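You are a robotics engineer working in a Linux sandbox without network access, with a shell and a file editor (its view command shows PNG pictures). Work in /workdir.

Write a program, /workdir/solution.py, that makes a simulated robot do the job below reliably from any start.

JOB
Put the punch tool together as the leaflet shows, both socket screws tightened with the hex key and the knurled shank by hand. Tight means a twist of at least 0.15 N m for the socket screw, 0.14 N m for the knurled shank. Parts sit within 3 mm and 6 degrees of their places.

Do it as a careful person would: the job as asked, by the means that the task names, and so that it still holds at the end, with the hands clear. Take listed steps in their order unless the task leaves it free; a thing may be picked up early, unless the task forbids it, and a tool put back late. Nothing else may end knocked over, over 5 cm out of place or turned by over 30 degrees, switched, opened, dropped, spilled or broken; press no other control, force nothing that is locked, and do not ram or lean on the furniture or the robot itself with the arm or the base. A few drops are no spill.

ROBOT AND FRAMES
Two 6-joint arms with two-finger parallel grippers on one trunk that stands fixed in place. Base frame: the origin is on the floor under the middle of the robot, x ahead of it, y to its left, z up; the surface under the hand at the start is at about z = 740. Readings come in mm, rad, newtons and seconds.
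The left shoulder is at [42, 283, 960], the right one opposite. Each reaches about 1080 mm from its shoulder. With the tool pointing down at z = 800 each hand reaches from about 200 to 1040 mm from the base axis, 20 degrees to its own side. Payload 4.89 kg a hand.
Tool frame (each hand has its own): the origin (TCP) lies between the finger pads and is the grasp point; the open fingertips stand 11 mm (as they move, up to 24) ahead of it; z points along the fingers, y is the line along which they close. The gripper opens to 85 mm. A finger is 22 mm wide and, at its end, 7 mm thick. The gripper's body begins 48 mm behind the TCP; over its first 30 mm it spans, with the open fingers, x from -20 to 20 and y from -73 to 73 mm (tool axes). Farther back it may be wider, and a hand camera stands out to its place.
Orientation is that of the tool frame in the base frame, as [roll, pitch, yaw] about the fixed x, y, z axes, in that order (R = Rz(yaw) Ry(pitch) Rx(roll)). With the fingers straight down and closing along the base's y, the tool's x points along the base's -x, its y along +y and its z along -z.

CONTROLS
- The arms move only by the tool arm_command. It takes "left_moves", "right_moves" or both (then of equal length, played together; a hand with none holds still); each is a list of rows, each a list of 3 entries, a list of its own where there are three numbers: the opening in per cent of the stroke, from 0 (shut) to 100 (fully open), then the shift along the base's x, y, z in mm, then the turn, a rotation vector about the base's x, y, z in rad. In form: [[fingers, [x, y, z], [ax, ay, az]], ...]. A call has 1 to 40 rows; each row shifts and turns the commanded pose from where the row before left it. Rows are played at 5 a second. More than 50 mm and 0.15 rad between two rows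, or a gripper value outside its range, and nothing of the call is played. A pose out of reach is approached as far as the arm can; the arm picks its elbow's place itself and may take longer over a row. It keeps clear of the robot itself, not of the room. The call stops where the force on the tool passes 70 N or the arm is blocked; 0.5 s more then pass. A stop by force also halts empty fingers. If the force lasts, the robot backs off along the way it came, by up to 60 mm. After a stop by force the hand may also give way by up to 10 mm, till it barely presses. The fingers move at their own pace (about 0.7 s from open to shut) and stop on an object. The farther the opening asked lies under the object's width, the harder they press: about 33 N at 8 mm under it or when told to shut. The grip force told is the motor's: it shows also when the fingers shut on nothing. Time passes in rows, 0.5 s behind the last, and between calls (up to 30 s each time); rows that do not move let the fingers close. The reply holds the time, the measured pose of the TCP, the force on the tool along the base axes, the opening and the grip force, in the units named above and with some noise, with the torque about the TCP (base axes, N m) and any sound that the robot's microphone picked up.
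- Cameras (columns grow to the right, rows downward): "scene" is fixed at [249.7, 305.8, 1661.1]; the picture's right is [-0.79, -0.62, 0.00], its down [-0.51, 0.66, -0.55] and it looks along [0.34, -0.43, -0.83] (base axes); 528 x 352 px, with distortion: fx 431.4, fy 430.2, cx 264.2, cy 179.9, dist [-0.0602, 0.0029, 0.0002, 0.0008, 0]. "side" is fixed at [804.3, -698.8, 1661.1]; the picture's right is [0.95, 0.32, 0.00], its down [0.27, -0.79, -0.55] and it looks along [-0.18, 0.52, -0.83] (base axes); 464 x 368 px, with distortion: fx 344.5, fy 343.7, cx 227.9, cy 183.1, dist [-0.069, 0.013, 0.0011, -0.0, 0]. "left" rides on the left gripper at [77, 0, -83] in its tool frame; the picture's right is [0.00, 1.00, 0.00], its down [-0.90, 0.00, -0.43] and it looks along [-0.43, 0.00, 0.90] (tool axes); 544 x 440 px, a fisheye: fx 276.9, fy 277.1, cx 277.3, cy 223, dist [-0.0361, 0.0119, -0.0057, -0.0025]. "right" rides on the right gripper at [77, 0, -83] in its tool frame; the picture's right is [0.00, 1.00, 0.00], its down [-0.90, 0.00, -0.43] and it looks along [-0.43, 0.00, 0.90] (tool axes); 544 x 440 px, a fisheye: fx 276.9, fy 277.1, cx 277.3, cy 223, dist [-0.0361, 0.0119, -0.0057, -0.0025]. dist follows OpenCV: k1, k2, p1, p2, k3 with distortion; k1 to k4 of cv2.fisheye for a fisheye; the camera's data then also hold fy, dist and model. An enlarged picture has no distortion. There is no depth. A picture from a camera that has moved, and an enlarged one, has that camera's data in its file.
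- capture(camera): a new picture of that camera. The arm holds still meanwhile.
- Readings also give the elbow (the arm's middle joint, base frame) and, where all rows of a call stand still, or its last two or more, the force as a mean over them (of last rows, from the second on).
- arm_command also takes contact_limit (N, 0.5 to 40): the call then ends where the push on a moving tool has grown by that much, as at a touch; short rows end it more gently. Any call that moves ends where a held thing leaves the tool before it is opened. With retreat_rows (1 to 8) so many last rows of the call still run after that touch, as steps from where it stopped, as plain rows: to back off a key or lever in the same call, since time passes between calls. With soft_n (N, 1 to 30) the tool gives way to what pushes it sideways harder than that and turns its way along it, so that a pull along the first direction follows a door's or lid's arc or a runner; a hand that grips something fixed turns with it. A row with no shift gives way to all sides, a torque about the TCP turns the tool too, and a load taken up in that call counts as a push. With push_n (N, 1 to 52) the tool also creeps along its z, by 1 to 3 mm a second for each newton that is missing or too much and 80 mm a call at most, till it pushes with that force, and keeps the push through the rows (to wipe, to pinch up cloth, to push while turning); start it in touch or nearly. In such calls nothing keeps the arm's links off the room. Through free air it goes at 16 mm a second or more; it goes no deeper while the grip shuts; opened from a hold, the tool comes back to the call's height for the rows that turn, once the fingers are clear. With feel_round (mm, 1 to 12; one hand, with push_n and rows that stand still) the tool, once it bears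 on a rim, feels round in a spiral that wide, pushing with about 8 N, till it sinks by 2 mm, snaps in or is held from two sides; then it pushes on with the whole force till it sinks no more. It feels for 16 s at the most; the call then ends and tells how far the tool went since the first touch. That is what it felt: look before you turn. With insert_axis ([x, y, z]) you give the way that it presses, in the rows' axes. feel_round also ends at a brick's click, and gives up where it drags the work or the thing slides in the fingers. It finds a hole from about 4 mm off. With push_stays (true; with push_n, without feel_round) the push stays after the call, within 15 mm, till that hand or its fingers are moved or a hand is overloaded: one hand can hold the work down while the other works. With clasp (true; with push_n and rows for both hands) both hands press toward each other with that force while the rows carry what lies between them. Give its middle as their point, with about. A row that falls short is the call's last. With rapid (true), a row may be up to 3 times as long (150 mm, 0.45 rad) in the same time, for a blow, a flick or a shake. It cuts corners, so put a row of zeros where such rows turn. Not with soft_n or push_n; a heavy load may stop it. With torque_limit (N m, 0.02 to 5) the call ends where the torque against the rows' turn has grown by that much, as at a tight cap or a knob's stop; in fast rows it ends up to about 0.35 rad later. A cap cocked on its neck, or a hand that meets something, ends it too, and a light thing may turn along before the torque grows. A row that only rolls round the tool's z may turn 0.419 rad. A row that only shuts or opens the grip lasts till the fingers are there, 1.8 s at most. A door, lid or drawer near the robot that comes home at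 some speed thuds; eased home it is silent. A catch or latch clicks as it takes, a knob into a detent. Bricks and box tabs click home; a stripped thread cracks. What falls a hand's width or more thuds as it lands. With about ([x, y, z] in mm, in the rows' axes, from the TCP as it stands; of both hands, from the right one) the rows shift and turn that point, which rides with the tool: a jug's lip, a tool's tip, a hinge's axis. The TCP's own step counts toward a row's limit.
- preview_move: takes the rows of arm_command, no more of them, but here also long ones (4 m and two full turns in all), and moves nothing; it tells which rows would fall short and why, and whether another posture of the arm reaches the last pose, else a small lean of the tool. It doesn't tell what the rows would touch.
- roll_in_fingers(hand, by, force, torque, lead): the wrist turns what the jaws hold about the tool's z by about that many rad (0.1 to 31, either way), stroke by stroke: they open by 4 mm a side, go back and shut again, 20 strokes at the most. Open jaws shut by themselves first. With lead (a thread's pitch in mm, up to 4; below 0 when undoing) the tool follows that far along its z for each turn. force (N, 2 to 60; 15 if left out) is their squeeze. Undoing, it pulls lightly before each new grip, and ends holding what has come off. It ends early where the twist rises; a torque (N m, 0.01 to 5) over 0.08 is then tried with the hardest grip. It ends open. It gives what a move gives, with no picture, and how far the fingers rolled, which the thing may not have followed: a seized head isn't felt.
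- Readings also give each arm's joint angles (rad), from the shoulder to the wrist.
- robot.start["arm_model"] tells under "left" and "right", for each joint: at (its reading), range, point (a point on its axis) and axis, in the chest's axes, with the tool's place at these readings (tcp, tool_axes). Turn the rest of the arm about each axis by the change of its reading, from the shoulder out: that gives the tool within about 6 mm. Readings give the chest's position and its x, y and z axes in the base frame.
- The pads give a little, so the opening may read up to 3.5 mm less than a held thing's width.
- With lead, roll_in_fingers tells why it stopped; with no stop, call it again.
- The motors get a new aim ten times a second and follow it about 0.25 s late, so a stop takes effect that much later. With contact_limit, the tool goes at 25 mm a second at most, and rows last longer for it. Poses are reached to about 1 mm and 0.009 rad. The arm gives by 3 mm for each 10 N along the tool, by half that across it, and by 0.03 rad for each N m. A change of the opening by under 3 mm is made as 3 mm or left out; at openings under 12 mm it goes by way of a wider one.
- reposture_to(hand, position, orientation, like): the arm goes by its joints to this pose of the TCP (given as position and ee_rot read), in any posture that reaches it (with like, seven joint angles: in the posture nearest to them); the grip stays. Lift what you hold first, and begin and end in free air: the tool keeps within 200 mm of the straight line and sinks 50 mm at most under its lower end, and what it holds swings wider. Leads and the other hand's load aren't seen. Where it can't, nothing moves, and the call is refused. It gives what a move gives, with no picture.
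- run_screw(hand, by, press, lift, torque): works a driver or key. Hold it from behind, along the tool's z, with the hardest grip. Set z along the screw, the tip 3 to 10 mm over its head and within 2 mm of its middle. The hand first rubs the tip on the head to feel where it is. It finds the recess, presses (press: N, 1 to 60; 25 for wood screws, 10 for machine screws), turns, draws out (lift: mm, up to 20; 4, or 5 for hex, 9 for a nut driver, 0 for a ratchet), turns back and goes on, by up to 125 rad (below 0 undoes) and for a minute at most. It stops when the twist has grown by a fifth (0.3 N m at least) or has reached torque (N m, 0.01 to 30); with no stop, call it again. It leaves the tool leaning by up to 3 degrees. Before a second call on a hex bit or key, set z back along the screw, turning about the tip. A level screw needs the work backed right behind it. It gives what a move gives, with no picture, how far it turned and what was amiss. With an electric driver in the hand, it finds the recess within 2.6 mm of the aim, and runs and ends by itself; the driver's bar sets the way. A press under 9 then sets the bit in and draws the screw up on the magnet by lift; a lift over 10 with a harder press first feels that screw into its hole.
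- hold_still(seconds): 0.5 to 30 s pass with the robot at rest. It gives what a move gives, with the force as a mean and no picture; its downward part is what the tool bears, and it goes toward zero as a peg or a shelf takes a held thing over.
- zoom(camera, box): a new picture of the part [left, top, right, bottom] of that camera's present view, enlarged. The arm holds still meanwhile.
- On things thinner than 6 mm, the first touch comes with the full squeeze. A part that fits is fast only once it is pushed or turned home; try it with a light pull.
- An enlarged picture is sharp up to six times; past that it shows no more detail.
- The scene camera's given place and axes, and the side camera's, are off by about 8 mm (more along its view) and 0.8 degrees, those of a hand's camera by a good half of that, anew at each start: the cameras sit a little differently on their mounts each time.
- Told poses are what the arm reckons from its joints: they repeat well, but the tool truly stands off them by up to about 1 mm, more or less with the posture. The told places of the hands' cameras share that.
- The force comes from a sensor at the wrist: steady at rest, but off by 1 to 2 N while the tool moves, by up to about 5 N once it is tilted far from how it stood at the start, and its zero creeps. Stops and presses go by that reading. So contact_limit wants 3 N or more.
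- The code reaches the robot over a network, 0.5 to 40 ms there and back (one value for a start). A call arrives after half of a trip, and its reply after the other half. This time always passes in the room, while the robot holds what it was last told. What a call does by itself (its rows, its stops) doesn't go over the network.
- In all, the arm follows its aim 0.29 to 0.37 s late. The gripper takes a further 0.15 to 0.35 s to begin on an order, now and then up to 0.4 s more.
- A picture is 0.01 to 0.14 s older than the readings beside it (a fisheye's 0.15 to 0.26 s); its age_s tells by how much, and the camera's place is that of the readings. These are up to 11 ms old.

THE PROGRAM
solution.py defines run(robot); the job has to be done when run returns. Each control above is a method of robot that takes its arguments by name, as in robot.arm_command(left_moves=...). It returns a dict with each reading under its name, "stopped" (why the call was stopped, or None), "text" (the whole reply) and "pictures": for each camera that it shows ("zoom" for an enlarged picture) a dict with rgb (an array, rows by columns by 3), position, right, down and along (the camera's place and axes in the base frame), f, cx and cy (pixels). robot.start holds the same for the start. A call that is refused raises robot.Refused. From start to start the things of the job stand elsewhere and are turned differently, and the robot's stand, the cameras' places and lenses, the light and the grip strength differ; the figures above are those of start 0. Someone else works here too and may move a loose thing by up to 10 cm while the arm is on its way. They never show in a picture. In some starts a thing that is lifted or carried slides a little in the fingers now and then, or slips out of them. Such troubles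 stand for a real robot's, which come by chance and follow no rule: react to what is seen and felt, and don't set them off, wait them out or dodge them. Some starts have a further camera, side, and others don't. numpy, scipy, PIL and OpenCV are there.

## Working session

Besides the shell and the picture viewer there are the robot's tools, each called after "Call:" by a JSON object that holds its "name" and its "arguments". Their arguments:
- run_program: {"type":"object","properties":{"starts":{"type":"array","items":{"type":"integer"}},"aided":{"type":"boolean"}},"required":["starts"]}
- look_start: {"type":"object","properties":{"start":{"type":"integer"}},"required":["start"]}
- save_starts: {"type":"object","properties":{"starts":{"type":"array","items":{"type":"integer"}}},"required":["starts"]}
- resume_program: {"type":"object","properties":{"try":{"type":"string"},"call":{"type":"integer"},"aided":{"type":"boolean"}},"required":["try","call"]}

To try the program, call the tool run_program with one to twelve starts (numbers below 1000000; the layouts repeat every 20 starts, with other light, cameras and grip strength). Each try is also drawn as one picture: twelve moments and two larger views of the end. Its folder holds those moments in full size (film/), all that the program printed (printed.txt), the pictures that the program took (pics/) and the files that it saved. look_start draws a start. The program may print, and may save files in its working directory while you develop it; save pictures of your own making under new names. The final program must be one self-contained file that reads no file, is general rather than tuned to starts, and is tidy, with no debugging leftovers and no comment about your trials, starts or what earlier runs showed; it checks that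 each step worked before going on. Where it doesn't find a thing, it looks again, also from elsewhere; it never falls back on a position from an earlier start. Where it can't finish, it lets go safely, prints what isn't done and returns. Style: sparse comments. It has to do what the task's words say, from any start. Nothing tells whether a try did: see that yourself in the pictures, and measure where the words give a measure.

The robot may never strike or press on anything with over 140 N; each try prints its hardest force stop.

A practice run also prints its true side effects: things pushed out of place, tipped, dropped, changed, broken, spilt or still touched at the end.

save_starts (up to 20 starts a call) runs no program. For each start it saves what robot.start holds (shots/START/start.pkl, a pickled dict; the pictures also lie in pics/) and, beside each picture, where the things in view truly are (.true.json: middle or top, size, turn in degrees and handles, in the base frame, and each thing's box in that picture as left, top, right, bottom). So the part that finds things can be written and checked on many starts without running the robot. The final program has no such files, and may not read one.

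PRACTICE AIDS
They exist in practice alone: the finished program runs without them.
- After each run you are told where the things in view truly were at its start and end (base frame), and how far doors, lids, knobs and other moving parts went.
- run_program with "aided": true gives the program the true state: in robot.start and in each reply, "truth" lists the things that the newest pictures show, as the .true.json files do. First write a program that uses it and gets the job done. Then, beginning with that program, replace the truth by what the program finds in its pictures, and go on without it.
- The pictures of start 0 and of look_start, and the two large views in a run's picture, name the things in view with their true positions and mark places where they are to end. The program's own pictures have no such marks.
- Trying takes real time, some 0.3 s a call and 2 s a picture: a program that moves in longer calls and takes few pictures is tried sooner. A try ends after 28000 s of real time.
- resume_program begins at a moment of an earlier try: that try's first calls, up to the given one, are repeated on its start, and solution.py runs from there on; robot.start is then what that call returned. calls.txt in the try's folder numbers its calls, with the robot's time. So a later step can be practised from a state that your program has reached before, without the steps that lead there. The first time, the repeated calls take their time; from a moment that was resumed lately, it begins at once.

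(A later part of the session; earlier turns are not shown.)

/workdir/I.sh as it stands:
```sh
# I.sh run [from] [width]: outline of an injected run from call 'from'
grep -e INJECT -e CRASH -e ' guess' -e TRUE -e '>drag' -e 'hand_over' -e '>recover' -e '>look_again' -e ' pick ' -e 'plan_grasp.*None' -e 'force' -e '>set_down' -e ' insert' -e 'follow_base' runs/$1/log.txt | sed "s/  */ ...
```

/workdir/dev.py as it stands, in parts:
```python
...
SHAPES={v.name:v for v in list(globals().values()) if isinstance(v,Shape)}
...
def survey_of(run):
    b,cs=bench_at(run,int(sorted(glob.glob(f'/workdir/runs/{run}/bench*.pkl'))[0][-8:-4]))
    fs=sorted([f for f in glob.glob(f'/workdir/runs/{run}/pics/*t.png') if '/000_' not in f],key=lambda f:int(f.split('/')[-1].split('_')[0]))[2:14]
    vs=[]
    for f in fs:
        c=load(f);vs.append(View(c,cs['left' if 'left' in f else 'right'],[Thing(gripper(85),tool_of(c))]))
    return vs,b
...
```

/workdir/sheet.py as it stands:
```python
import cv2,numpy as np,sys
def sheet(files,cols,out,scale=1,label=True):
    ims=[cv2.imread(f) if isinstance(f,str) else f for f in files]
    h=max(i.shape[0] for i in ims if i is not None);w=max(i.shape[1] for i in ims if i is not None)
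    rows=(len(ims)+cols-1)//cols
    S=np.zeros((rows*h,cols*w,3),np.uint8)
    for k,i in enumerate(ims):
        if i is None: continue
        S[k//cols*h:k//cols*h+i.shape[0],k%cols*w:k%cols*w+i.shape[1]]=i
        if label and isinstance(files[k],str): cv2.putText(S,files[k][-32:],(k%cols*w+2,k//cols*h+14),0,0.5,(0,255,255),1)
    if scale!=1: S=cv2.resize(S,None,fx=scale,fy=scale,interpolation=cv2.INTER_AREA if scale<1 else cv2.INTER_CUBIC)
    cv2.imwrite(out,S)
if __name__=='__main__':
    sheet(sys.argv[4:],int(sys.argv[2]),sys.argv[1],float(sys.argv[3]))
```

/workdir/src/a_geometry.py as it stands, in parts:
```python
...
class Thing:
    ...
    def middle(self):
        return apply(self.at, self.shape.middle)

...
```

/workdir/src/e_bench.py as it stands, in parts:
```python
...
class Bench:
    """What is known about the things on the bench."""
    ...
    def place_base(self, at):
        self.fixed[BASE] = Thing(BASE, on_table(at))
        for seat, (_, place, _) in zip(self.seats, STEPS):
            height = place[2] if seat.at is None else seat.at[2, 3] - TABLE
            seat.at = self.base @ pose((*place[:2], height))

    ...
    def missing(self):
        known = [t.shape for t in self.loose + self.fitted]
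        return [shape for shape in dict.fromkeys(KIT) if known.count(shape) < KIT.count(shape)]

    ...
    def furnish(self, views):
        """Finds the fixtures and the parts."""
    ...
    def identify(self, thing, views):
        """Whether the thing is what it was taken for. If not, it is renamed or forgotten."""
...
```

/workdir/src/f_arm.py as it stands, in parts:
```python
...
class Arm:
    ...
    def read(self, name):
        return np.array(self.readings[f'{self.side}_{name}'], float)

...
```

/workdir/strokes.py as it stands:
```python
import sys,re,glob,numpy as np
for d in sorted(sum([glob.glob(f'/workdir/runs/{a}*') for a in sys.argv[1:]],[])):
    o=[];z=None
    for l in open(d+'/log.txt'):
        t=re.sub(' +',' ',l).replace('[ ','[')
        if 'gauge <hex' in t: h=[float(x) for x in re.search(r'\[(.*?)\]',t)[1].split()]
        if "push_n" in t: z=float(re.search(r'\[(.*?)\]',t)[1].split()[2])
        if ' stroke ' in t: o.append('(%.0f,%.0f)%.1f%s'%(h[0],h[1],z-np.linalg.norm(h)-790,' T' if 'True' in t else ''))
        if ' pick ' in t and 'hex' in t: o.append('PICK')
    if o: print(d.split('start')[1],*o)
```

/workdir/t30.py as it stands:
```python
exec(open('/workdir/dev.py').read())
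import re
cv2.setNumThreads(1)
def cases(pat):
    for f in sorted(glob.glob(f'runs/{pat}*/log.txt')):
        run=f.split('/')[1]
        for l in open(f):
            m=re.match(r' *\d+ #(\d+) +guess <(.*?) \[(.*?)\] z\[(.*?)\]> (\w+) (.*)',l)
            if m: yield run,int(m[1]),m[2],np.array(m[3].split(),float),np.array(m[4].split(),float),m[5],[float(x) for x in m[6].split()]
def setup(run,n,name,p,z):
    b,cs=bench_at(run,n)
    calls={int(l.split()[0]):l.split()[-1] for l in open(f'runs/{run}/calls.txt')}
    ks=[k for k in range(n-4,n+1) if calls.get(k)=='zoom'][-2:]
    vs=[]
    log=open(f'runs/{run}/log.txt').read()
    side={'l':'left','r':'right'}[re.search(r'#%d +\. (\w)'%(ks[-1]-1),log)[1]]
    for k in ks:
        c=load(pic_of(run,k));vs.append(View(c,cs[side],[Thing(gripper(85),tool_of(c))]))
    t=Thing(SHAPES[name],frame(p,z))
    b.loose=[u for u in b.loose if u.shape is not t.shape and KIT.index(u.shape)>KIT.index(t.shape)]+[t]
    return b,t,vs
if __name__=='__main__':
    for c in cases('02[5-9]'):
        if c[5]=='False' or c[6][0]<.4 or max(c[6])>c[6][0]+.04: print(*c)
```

```bash
cd /workdir && cat > t38.py <<'E'
exec(open('/workdir/t30.py').read().split("if __name__")[0])
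out=[]
for c in cases(sys.argv[1]):
    if SHAPES[c[2]].round and len(c[6])>1 and 'shank' not in c[2]:
        b,t,vs=setup(*c[:5])
        r=b.identify(t,vs)
        out.append('%s #%d %s %s>%s %s'%(c[0][-3:],c[1],c[2][-5:],c[5][0],str(r)[0],t.middle.round() if r else ''))
print(*out,sep=' | ')
E
cat > t39.py <<'E'
exec(open('/workdir/dev.py').read())
cv2.setNumThreads(1)
for run in sorted(f.split('/')[1] for f in glob.glob('runs/'+sys.argv[1]+'*')):
    vs,old=survey_of(run);b=Bench();b.place_base(old.base);t0=time.time();b.furnish(vs)
    diff=lambda A,B:[(t.shape.name,t.middle.round().tolist()) for t in A.loose if not any(u.shape is t.shape and norm(u.middle-t.middle)<8 for u in B.loose)]
    if diff(b,old) or diff(old,b) or b.missing(): print(run,'new',diff(b,old),'gone',diff(old,b),[s.name for s in b.missing()],flush=True)
print('done')
E
(python3 t38.py 030 > /tmp/a.txt 2>&1 &) ; timeout 570 python3 t39.py 029; cat /tmp/a.txt
```

```text
029_start150 new [('knurled shank', [505.0, -495.0, 756.0])] gone [('knurled shank', [967.0, -299.0, 755.0])] []
done
```

```bash
cd /workdir && sh I.sh 030_start162 270 150 | grep -v ' \. \|TRUE\|look_again' | head -48; python3 strokes.py 030 2>/dev/null | grep 162 | cut -c1-1200
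```

```text
#274 insert left [628.4 -168.6 767.5] z[0. 0. 1.] 19.50 = 7.64
#284 guess <socket screw [653. 10.9 755.] z[0.967 -0.221 0.13]> True 0.56
#284 plan_grasp left <socket screw [653.2 11. 754.9] z[0.967 -0.208 0.149]> = None
#284 >drag left <socket screw [653.2 11. 754.9] z[0.967 -0.208 0.149]>
#303 guess <socket screw [650.8 -15.6 740.1] z[0.973 0.138 0.184]> True 0.45 0.45 0.45 0.34
#303 plan_grasp left <socket screw [650.5 -15. 742.9] z[0.98 0.126 0.156]> = None
#303 >drag left <socket screw [650.5 -15. 742.9] z[0.98 0.126 0.156]>
#323 guess <socket screw [655.1 -31.2 739.6] z[0.966 0.208 0.156]> True 0.52
#331 pick left = False
#346 guess <socket screw [655.2 -31.4 739.9] z[0.965 0.215 0.152]> True 0.56
#355 pick left = False
#369 guess <socket screw [655.3 -31.5 739.5] z[0.965 0.216 0.148]> True 0.52
#377 pick left = False
#391 guess <socket screw [655.2 -31.4 739.4] z[0.966 0.205 0.16]> True 0.54
#399 pick left = False
#413 guess <socket screw [654.9 -31.5 739.4] z[0.968 0.201 0.148]> True 0.47 0.47 0.47 0.37
#422 pick left = False
#436 guess <socket screw [655. -31.5 739.7] z[0.967 0.212 0.139]> True 0.52
#444 pick left = False
#458 guess <socket screw [655. -31.7 739.2] z[0.965 0.207 0.163]> True 0.49 0.48 0.48 0.34
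#467 pick left = False
#481 guess <socket screw [655. -31.9 739.3] z[0.968 0.192 0.162]> True 0.52
#490 pick left = False
#504 guess <socket screw [655.3 -31.7 739.5] z[0.968 0.188 0.168]> True 0.48 0.48 0.48 0.37
#513 pick left = False
#527 guess <socket screw [655.4 -31.9 739.3] z[0.972 0.177 0.157]> True 0.52
#534 pick left = True
#534 insert left [628.4 -132.6 767.5] z[0. 0. 1.] 19.50 = None
#534 >set_down left
#544 guess <socket screw [492.9 48.2 744.2] z[0.705 -0.702 0.101]> True 0.51
#551 pick left = True
#558 insert left [628.4 -132.6 767.5] z[0. 0. 1.] 19.50 = 3.71
#569 guess <key [568.2 241. 754.3] z[-0.002 0. 1.]> True 0.64
#575 pick left = True
#576 INJECT drop key 3 15 [585. 104.7 946.8]
#577 >recover the key slipped out of the fingers
#592 guess <key [561.9 144.1 742.5] z[0.033 -0.998 0.052]> True 0.67
#598 pick left = True
#611 insert left [570.7 239.5 753.6] z[0. 0. 1.] 42.00 = 1.61
#618 guess <key [570.7 239.5 753.6] z[0. 0. 1.]> True 0.66
#624 pick left = True
#682 insert left [570.6 239.4 753.7] z[0. 0. 1.] 42.00 = 1.35
#689 guess <key [570.6 239.4 753.7] z[0. 0. 1.]> True 0.65
#695 pick left = True
#736 insert left [570.6 239.5 753.7] z[0. 0. 1.] 42.00 = 1.76
#743 guess <key [570.6 239.5 753.7] z[0. 0. 1.]> True 0.65
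#749 pick left = True
#1084 insert left [570.5 239.5 753.6] z[0. 0. 1.] 42.00 = 1.43
162 PICK PICK PICK (9,-3)7.2 (11,-2)8.5 (10,-3)11.1 (9,-3)11.7 (10,-3)11.6 (10,-2)11.0 PICK (9,-2)10.8 (9,-2)10.7 (9,-2)11.7 (10,-1)11.3 PICK (10,-2)10.7 (10,-1)8.4 (10,-3)9.9 (10,-3)9.2 (10,-2)9.3 (10,-2)9.7 (10,-2)10.5 (10,-3)10.7 (10,-2)9.6 (10,-2)9.4 (10,-2)9.5 (10,-2)10.6 (10,-2)10.5 (10,-2)10.3 (10,-2)10.5 (10,-2)10.9 (10,-2)9.7 (10,-2)10.5 (10,-2)10.4 (10,-2)10.8 (11,-2)10.5 (11,-2)10.1 (10,-2)10.5 (11,-2)9.7 (11,-2)10.0 (11,-2)10.6 (11,-2)9.3 (11,-1)10.3 (11,-2)10.0 (11,-1)10.0 (11,-2)10.2 (11,-1)10.3 (11,-1)10.1 (11,-1)9.5 (11,-1)9.5 (11,-1)10.2 (11,-2)10.1 (11,-1)9.6 (11,-1)10.0 (12,-1)10.3 (11,-1)9.0 (13,-1)10.3 (11,-1)9.8 (12,-1)10.2 (11,-1)9.9 (12,-0)9.9
```

```bash
cd /workdir && cat /tmp/a.txt; cat R.sh; sh R.sh 030_start162 323 331 170; sh R.sh 030_start162 349 355 170;  sh R.sh 030_start162 530 534 170; echo; sh R.sh 030_start162 268 280 150; sh R.sh 030_start162 625 660 150 | grep -v anchor
```

```text
161 #112 l pin T>F  | 161 #130 l pin T>F  | 161 #148 l pin T>F  | 161 #167 l pin T>F  | 161 #185 l pin F>F  | 161 #222 l pin F>F  | 161 #259 l pin F>F  | 161 #296 l pin F>F  | 161 #333 l pin F>T [ 480. -152.  751.] | 161 #370 l pin T>T [ 478. -153.  756.] | 161 #416 l pin T>T [ 474. -156.  755.] | 161 #462 l pin T>T [ 472. -158.  758.] | 161 #484 l pin T>T [ 473. -156.  756.] | 161 #505 l pin T>T [ 471. -156.  755.] | 162 #176 utton T>T [ 566. -322.  749.] | 162 #303 screw T>T [668. -13. 746.] | 162 #413 screw T>T [672. -28. 745.] | 162 #458 screw T>T [672. -28. 745.] | 162 #504 screw T>T [672. -28. 746.] | 163 #556 illar T>T [714. 189. 809.] | 163 #768 punch F>F  | 168 #134 l pin T>F  | 168 #152 l pin F>F  | 168 #201 l pin T>F  | 168 #247 l pin T>F  | 168 #269 l pin F>F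  | 168 #306 l pin T>F  | 168 #326 l pin T>F  | 168 #347 l pin T>F  | 168 #359 l pin T>F  | 168 #371 l pin T>F  | 168 #383 l pin T>F  | 169 #557 illar T>T [507.  88. 747.] | 169 #687  bush T>T [ 508. -322.  752.] | 172 #866 illar T>F  | 172 #886 illar T>T [477. -20. 748.] | 172 #906 pring T>T [413. -62. 761.] | 178 #514 illar T>T [664. 189. 809.] | 178 #535 illar T>T [664. 139. 809.] | 178 #558 illar T>T [522.  69. 748.] | 178 #710  bush T>T [ 585. -401.  752.] | 179 #104 l pin T>T [456.  87. 756.] | 179 #123 l pin T>F  | 179 #144 l pin T>T [515. 178. 752.] | 179 #167 l pin T>F  | 179 #189 l pin T>F  | 179 #210 l pin T>F  | 179 #232 l pin F>F  | 179 #269 l pin T>F  | 179 #291 l pin T>T [513. 173. 752.] | 179 #316 l pin T>F  | 179 #336 l pin T>F  | 179 #358 l pin T>F  | 179 #380 l pin T>F  | 179 #402 l pin T>F 
# R.sh run from to [width]
awk -v a=$2 -v b=$3 '{n=substr($2,2)+0} n>=a && n<=b' runs/$1/log.txt | grep -v -e 'stops so far' -e anchor | sed "s/  */ /g; s/\[ /[/g; s/ \]/]/g; s/^ *[0-9]* //; s/ arm_//; s/'//g; s/contact_limit: /cl/; s/push_n: /p/; s/stopped in row/st/; s/([a-z]* hand)//" | awk '!s[$0]++' | cut -c1-${4:-140}
#323 guess <socket screw [655.1 -31.2 739.6] z[0.966 0.208 0.156]> True 0.52
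#323 examine <socket screw [655.3 -31. 743.] z[0.964 0.219 0.149]> 0.52
#323 TRUE [672.1 -27.2 745.6] [([671.0, -27.0, 745.0], 83)]
#323 plan_grasp left <socket screw [655.3 -31. 743.] z[0.964 0.219 0.149]> = ([667. -28.3 766.6] z[0.145 0.033 -0.989], 7.80, 4)
#324 . l 1 [672.9 -13.3 839.8] F [0.4 0.2 0.4] Tz -0.02 op 84.7 q-1.2 
#325 . l 1 [673.3 -13.4 840.5] F [0.8 -0.1 0.3] Tz -0.01 op 11.5 q-1.2 
#326 . l 20 [667.1 -28.4 820.3] F [0.6 0.3 0.4] Tz 0.01 op 11.5 q0.7 
#327 . l 11 {cl5} [667.2 -28.3 768.4] F [-0.1 0.7 3.7] Tz 0.02 op 12.9 q0.7 
#328 search socket screw 1 d [-0.5 0. -0.1] a 0.009 s 0.48
#329 . l 1 [667.2 -28.4 767.5] F [0.3 0.5 2.7] Tz 0.02 op 12.9 q0.7 
#330 . l 1 [667.3 -28.2 766.5] F [0.5 -0.2 0.3] Tz 0.01 op 16.3 q0.7 
#331 . l 6 [666.9 -28. 820.3] F [0.4 0.1 0.3] Tz -0.01 op 16.3 q0.7 
#331 pick left <socket screw [655.3 -31. 743.] z[0.964 0.219 0.149]> [667. -28.3 766.6] z[0.145 0.033 -0.989] 7.80 4 = False
#331 >look_again 0
#349 . l 14 [667.1 -29.4 820.7] F [0.9 0.5 0.8] Tz 0.01 op 15.2 q0.7 
#350 . l 11 {cl5} [667.4 -29.5 767.4] F [0.6 0. 1.2] Tz 0.01 op 15.2 q0.7 
#351 search socket screw 1 d [-1.3 0.5 -0.1] a 0.013 s 0.50
#352 . l 1 [666.6 -28.3 767.2] F [0.9 0.1 0.5] Tz 0.02 op 15.2 q0.7 
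#353 . l 1 [666.7 -28.3 767.2] F [0.9 0.1 0.3] Tz 0.02 op 12.9 q0.7 
#354 . l 1 [666.7 -28.3 767.2] F [0.7 0.2 0.2] Tz 0.01 op 19.6 q0.7 
#355 . l 6 [666.7 -27.8 820.6] F [0.9 -0.3 -0.4] Tz 0.01 op 19.6 q0.7 
#355 pick left <socket screw [655.4 -31.6 742.9] z[0.96 0.226 0.164]> [666.7 -28.9 766.8] z[0.16 0.038 -0.986] 7.80 7 = False
#355 >look_again 0
#530 . l 19 [676.6 -26.9 820.3] F [1.3 0. 1.1] Tz 0.04 op 16.6 q0.7 
#531 . l 12 {cl5} [677.1 -27.3 765.3] F [1.1 -0.4 1.2] Tz 0.03 op 16.6 q0.7 
#532 search socket screw 1 d [-0.4 0.4 0.] a 0.004 s 0.48
#533 . l 1 [677. -27.3 765.3] F [1.2 -0.3 1.] Tz 0.03 op 12.9 q0.7 
#534 . l 5 [676.8 -27. 790.5] F [1.4 -0.6 0.] Tz 0.00 op 12.9 q0.7 
#534 pick left <socket screw [655.2 -31.7 742.9] z[0.972 0.181 0.148]> [676.9 -27.6 765.4] z[0.146 0.027 -0.989] 13 4 = True
#534 insert left [628.4 -132.6 767.5] z[0. 0. 1.] 19.50 = None
#534 >set_down left
#534 plan_setting_down left = [509.5 30.5 764.8] z[0.068 -0.068 -0.995]

#268 . l 26 [610.2 -157.7 839.] F [1.1 1.5 -2.3] Tz -0.18 op 12.9 q0.1 
#270 search socket screw 2 d [1.2 -0.4 2.] a 0.027 s 0.49
#270 gauge <socket screw [10.9 0.2 42.2] z[-0.707 0.022 -0.707]>
#271 . l 4 [608.9 -158.2 827.4] F [1.4 1.5 -1.6] Tz -0.20 op 12.9 q0.1 
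#272 . l 4 {cl4} [608.6 -158. 812.7] F [0.3 2. -2.] Tz -0.17 op 12.9 q0.1 
#272 lower left [608.6 -158. 812.7] z[0.62 -0.348 -0.703] 9.00 = 7.64
#273 . l 1 [608.6 -158. 812.7] F [0. 2. -1.7] Tz -0.17 op 22.9 q0.1 
#274 . l 4 [608.8 -157.9 842.3] F [1. 1.7 -2.6] Tz -0.22 op 22.9 q0.1 
#274 insert left [628.4 -168.6 767.5] z[0. 0. 1.] 19.50 = 7.64
#275 . l 1 [608.8 -158. 842.2] F [1.1 1.6 -2.8] Tz -0.21 op 0.0 q0.1 
#276 . l 13 [628.4 -168.6 841.7] F [0.2 0. 0.8] Tz -0.02 op 0.0 q0.6 
#278 . l 6 {cl5} [628.2 -168.3 826.2] F [0.4 0.3 1.5] Tz 0.01 op 0.0 q0.6 st 6 : the force on the tool changed by as much as was asked; the commanded 
#279 . l 2 [628. -168.3 838.] F [-0.1 0.4 0.4] Tz 0.00 op 0.0 q0.6 
#279 press left <socket screw [628.4 -168.6 767.5] z[0. 0. 1.]> 7.64 = -0.30
#279 fit = None
#279 STEP 6 40
#279 >fit <socket screw [628.4 -132.6 767.5] z[0. 0. 1.]> 19.50
#280 . l 1 [628. -168.4 838.1] F [-0.1 0.3 0.2] Tz -0.01 op 85.1 q0.6 
#625 . l 15 [625.6 -167.2 943.6] F [2.1 0. 0.4] Tz 0.00 op 17.8 q-0.0 
#626 . l 15 [630. -171.2 943.6] F [1.5 -0.2 0.8] Tz 0.02 op 17.8 q2.9 
#628 search hex key 2 d [4.2 -0.6 1.6] a 0.012 s 0.65
#628 search blade 2 d [0.1 -0.2 -0.2] a 0.001 s 0.63
#628 search socket screw 2 d [1. 0.8 -0.2] a 0.002 s 0.46
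#628 gauge <hex key [10.3 -3. 128.9] z[-0.077 0.011 -0.997]>
#629 . l 3 [626.8 -169.7 941.9] F [1.6 -0.6 0.9] Tz 0.01 op 17.8 q2.9 
#631 search hex key 2 d [-0.9 0.7 0.2] a 0.004 s 0.66
#631 search blade 2 d [0.1 -0. -0.4] a 0.001 s 0.63
#631 search socket screw 2 d [-0.4 0.3 -0.4] a 0.002 s 0.54
#631 gauge <hex key [9.3 -2.8 129.1] z[-0.073 0.01 -0.997]>
#632 . l 4 [627.6 -169.1 933.5] F [1.7 0.1 1.3] Tz 0.00 op 17.8 q2.9 
#633 . l 40 {p4} [627.4 -169.7 926.7] F [1.6 -1.2 3.5] Tz 0.02 op 17.8 q-2.8 
#634 . l 1 [628.4 -169.6 926.7] F [1.5 -1.4 2.] Tz -0.01 op 17.8 q-2.8 
#635 . l 3 [628.4 -169.5 939.] F [1.8 -0.3 0.2] Tz 0.01 op 17.8 q-2.8 
#635 stroke left <socket screw [628.9 -167.5 767.2] z[0. 0. 1.]> = False
#636 . l 24 [629.1 -169.9 941.4] F [2.3 -0.4 0.9] Tz 0.01 op 17.8 q2.9 
#638 search hex key 2 d [1.6 0.5 0.8] a 0.012 s 0.65
#638 search blade 2 d [0.1 -0.3 -0.] a 0.002 s 0.64
#638 search socket screw 2 d [0.2 -0.7 -0.6] a 0.000 s 0.47
#638 gauge <hex key [10.8 -2. 128.2] z[-0.08 0.004 -0.997]>
#639 . l 4 [627.3 -169.5 932.] F [1.8 -0.5 1.2] Tz 0.04 op 17.8 q2.9 
#640 . l 40 {p4} [628.5 -170.5 927.2] F [1.2 -1.6 1.7] Tz -0.01 op 17.8 q-2.8 
#641 . l 1 [628.8 -170. 927.2] F [1.4 -2.1 1.5] Tz 0.00 op 17.8 q-2.8 
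#642 . l 3 [628.8 -169.5 938.7] F [1.2 -0.5 0.5] Tz -0.01 op 17.8 q-2.8 
#642 stroke left <socket screw [629.2 -168.2 768.5] z[0. 0. 1.]> = False
#643 . l 24 [628.8 -168.3 941.2] F [1.9 0.3 1.1] Tz 0.03 op 17.8 q2.9 
#645 search hex key 2 d [0.5 1.7 0.] a 0.007 s 0.64
#645 search blade 2 d [0.1 -0.1 -0.3] a 0.001 s 0.63
#645 search socket screw 2 d [0.3 0.6 -3.] a 0.001 s 0.47
#645 gauge <hex key [9.5 -2.9 128.6] z[-0.072 0.008 -0.997]>
#646 . l 4 [628.8 -168.4 933.9] F [1.1 -0.6 1.5] Tz 0.02 op 17.8 q2.9 
#647 . l 40 {p4} [628.3 -169.4 930.1] F [2.2 -0.6 1.] Tz 0.01 op 17.8 q-2.8 
#648 . l 3 [628.1 -169.3 940.5] F [1.7 -0.1 0.8] Tz -0.02 op 17.8 q-2.8 
#648 stroke left <socket screw [629.5 -167.7 768.5] z[0. 0. 1.]> = False
#649 . l 24 [628.1 -169.1 942.2] F [1.6 -0.3 1.1] Tz -0.01 op 17.8 q2.9 
#651 search hex key 2 d [-0.6 0.5 0.4] a 0.001 s 0.68
#651 search blade 2 d [0.1 -0. -0.1] a 0.001 s 0.66
#651 search socket screw 2 d [-0.4 0.3 -3.] a 0.004 s 0.51
#651 gauge <hex key [8.7 -2.7 128.4] z[-0.07 0.009 -0.997]>
#652 . l 4 [628.2 -169.1 934.1] F [2.1 -0.4 1.4] Tz 0.02 op 17.8 q2.9 
#653 . l 40 {p4} [629.7 -169.2 930.4] F [1.9 0.5 2.2] Tz 0.00 op 17.8 q-2.8 
#654 . l 2 [629.2 -169. 939.9] F [1.7 -0.3 0.4] Tz -0.03 op 17.8 q-2.8 
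#654 stroke left <socket screw [629. -167.4 768.5] z[0. 0. 1.]> = False
#655 . l 24 [626.1 -167.4 941.9] F [1.6 -0.1 1.1] Tz -0.01 op 17.8 q2.9 
#657 search hex key 2 d [0.6 -0.5 0.1] a 0.004 s 0.61
#657 search blade 2 d [0.1 -0.1 -0.2] a 0.002 s 0.63
#657 search socket screw 2 d [0.4 -0.6 -2.9] a 0.002 s 0.47
#657 gauge <hex key [9.7 -2.9 128.4] z[-0.072 0.007 -0.997]>
#658 . l 4 [628.6 -169.5 933.5] F [1.6 -0.2 1.] Tz 0.03 op 17.8 q2.9 
#659 . l 40 {p4} [630.1 -169.7 930.4] F [0.8 0.4 4.7] Tz 0.00 op 17.8 q-2.8 
#660 . l 2 [629.8 -169.8 939.4] F [1.7 -0.6 0.8] Tz -0.03 op 17.8 q-2.8 
#660 stroke left <socket screw [629.4 -167.9 768.5] z[0. 0. 1.]> = False
```

```bash
cd /workdir && R=runs/030_start162; python3 sheet.py /tmp/s.png 1 1 $R/o0631_g* $R/o0657_g*; sh R.sh 030_start162 661 1090 150 | grep -e '{p4}' -e stroke -e 'search socket' | sed 's/search socket screw 2//; s/stroke left <socket screw//; s/z\[0. 0. 1.\]> = False//; s/op 17.*//; s/ . l 40 {p4}//; s/^#[0-9]*//; s/a 0.00.//' | paste - - - | head -24
```

```text
  d [-0.1 -0.2 -2.8]  s 0.46	 [628.2 -168.2 929.5] F [0.5 -0.5 1.6] Tz -0.01 	  [629.3 -168.2 768.5] 
  d [-0.5 0.4 -2.9]  s 0.50	  d [-0.1 -0.1 -2.9]  s 0.51	 [626.8 -167.9 930.1] F [2. 0.6 2.3] Tz -0.02 
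  [628.7 -167.8 768.5] 	  d [0.3 0.4 -3.2]  s 0.50	 [626.8 -168.4 929.9] F [1.9 0.2 1.2] Tz 0.00 
  [629. -167.4 768.5] 	  d [-0. 0. -3.1]  s 0.52	 [627.3 -169.9 930.6] F [2.2 0.5 4.1] Tz 0.01 
  [629. -167.4 768.5] 	  d [-0.2 -0.5 -3.]  s 0.50	 [628.2 -167.5 930.3] F [2.3 -0.3 4.] Tz -0.01 
  [628.7 -167.8 768.5] 	  d [0.2 0.2 -3.2]  s 0.48	 [627.7 -169.4 930.7] F [2.5 0.3 1.7] Tz 0.00 
  [628.9 -167.7 768.5] 	  d [-0.4 -0.3 -3.]  s 0.49	 [627.3 -169.5 927.6] F [1.2 -1. 1.7] Tz 0.01 
  [628.6 -168. 768.4] 	  d [0.5 0.5 -3.9]  s 0.50	 [628.7 -170. 930.1] F [2.3 0.1 2.3] Tz -0.01 
  [629.1 -167.5 769.8] 	  d [-0.4 -0.2 -5.]  s 0.50	 [628.1 -168.5 928.5] F [1.9 -0.1 1.5] Tz 0.00 
  [628.6 -167.7 769.1] 	  d [0.2 -0.1 -4.3]  s 0.52	 [628.4 -168.7 928.6] F [1.9 -0.1 1.5] Tz 0.00 
  [628.8 -167.8 769.2] 	  d [-0. 0. -4.4]  s 0.52	 [628.2 -168.9 928.9] F [2. -0.1 1.3] Tz 0.00 
  [628.8 -167.8 769.7] 	  d [-0.2 -0.2 -4.9]  s 0.50	 [627.3 -169.7 930.1] F [1.9 0.4 1.5] Tz 0.00 
  [628.6 -168. 770.5] 	  d [0.3 0.6 -5.9]  s 0.51	 [628.9 -168.5 930.2] F [1.9 0. 2.1] Tz -0.02 
  [628.9 -167.4 770.6] 	  d [-0.4 -0.6 -5.8]  s 0.50	 [628.1 -168.2 928.9] F [1.4 -0.2 3.4] Tz 0.00 
  [628.5 -168. 769.6] 	  d [0.1 -0.1 -4.8]  s 0.48	 [627.9 -168.1 928.9] F [2.6 -0.1 4.1] Tz 0.02 
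  [628.6 -168. 769.4] 	  d [0. 0.3 -4.7]  s 0.50	 [627.6 -169.5 928.9] F [1.6 0.4 2.4] Tz 0.01 
  [628.7 -167.7 769.4] 	  d [0. -0.1 -4.7]  s 0.50	 [628. -169. 930.] F [1.4 -0.5 1.8] Tz -0.03 
  [628.7 -167.8 770.6] 	  d [-0. 0.2 -5.9]  s 0.51	 [627.9 -169. 930.] F [2.4 0.7 3.8] Tz 0.01 
  [628.7 -167.7 770.5] 	  d [-0.2 -0.3 -5.7]  s 0.50	 [628.3 -168.7 929.8] F [1.9 0. 2.1] Tz 0.00 
  [628.5 -168. 770.3] 	  d [0.1 0.3 -5.6]  s 0.51	 [629.4 -168.3 930.] F [2. 0. 2.6] Tz 0.00 
  [628.7 -167.7 770.5] 	  d [-0.1 -0.1 -5.9]  s 0.51	 [629.3 -168.7 930.] F [1.6 0.9 3.] Tz 0.00 
  [628.5 -167.8 770.9] 	  d [0.1 0.1 -6.2]  s 0.51	 [627.4 -168.1 928.9] F [2.1 -0.4 3.] Tz -0.01 
  [628.6 -167.7 769.7] 	  d [0.1 0.1 -5.]  s 0.52	 [628.5 -167.9 929.9] F [2.5 0.5 3.8] Tz -0.01 
  [628.7 -167.7 770.4] 	  d [-0.1 -0.2 -5.8]  s 0.50	 [628.6 -169.3 929.8] F [1.7 1. 2.5] Tz -0.01 
```

View /tmp/s.png

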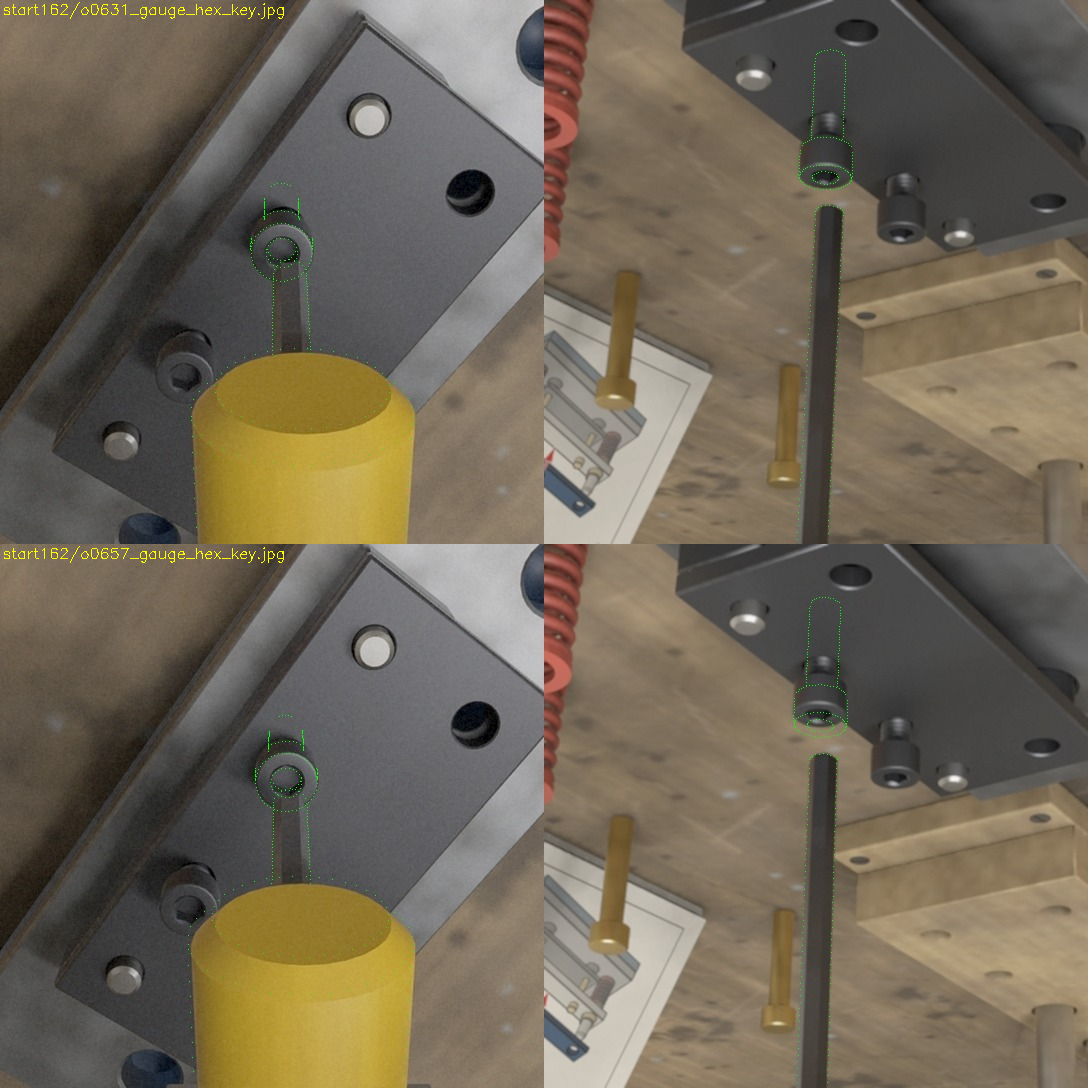

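```bash
cd /workdir && wc -l src/*.py
```

```text
   236 src/a_geometry.py
    77 src/b_parts.py
   298 src/c_vision.py
   112 src/d_survey.py
   290 src/e_bench.py
   214 src/f_arm.py
   479 src/g_handling.py
   335 src/h_job.py
   108 src/z_debug.py
  2149 total
```

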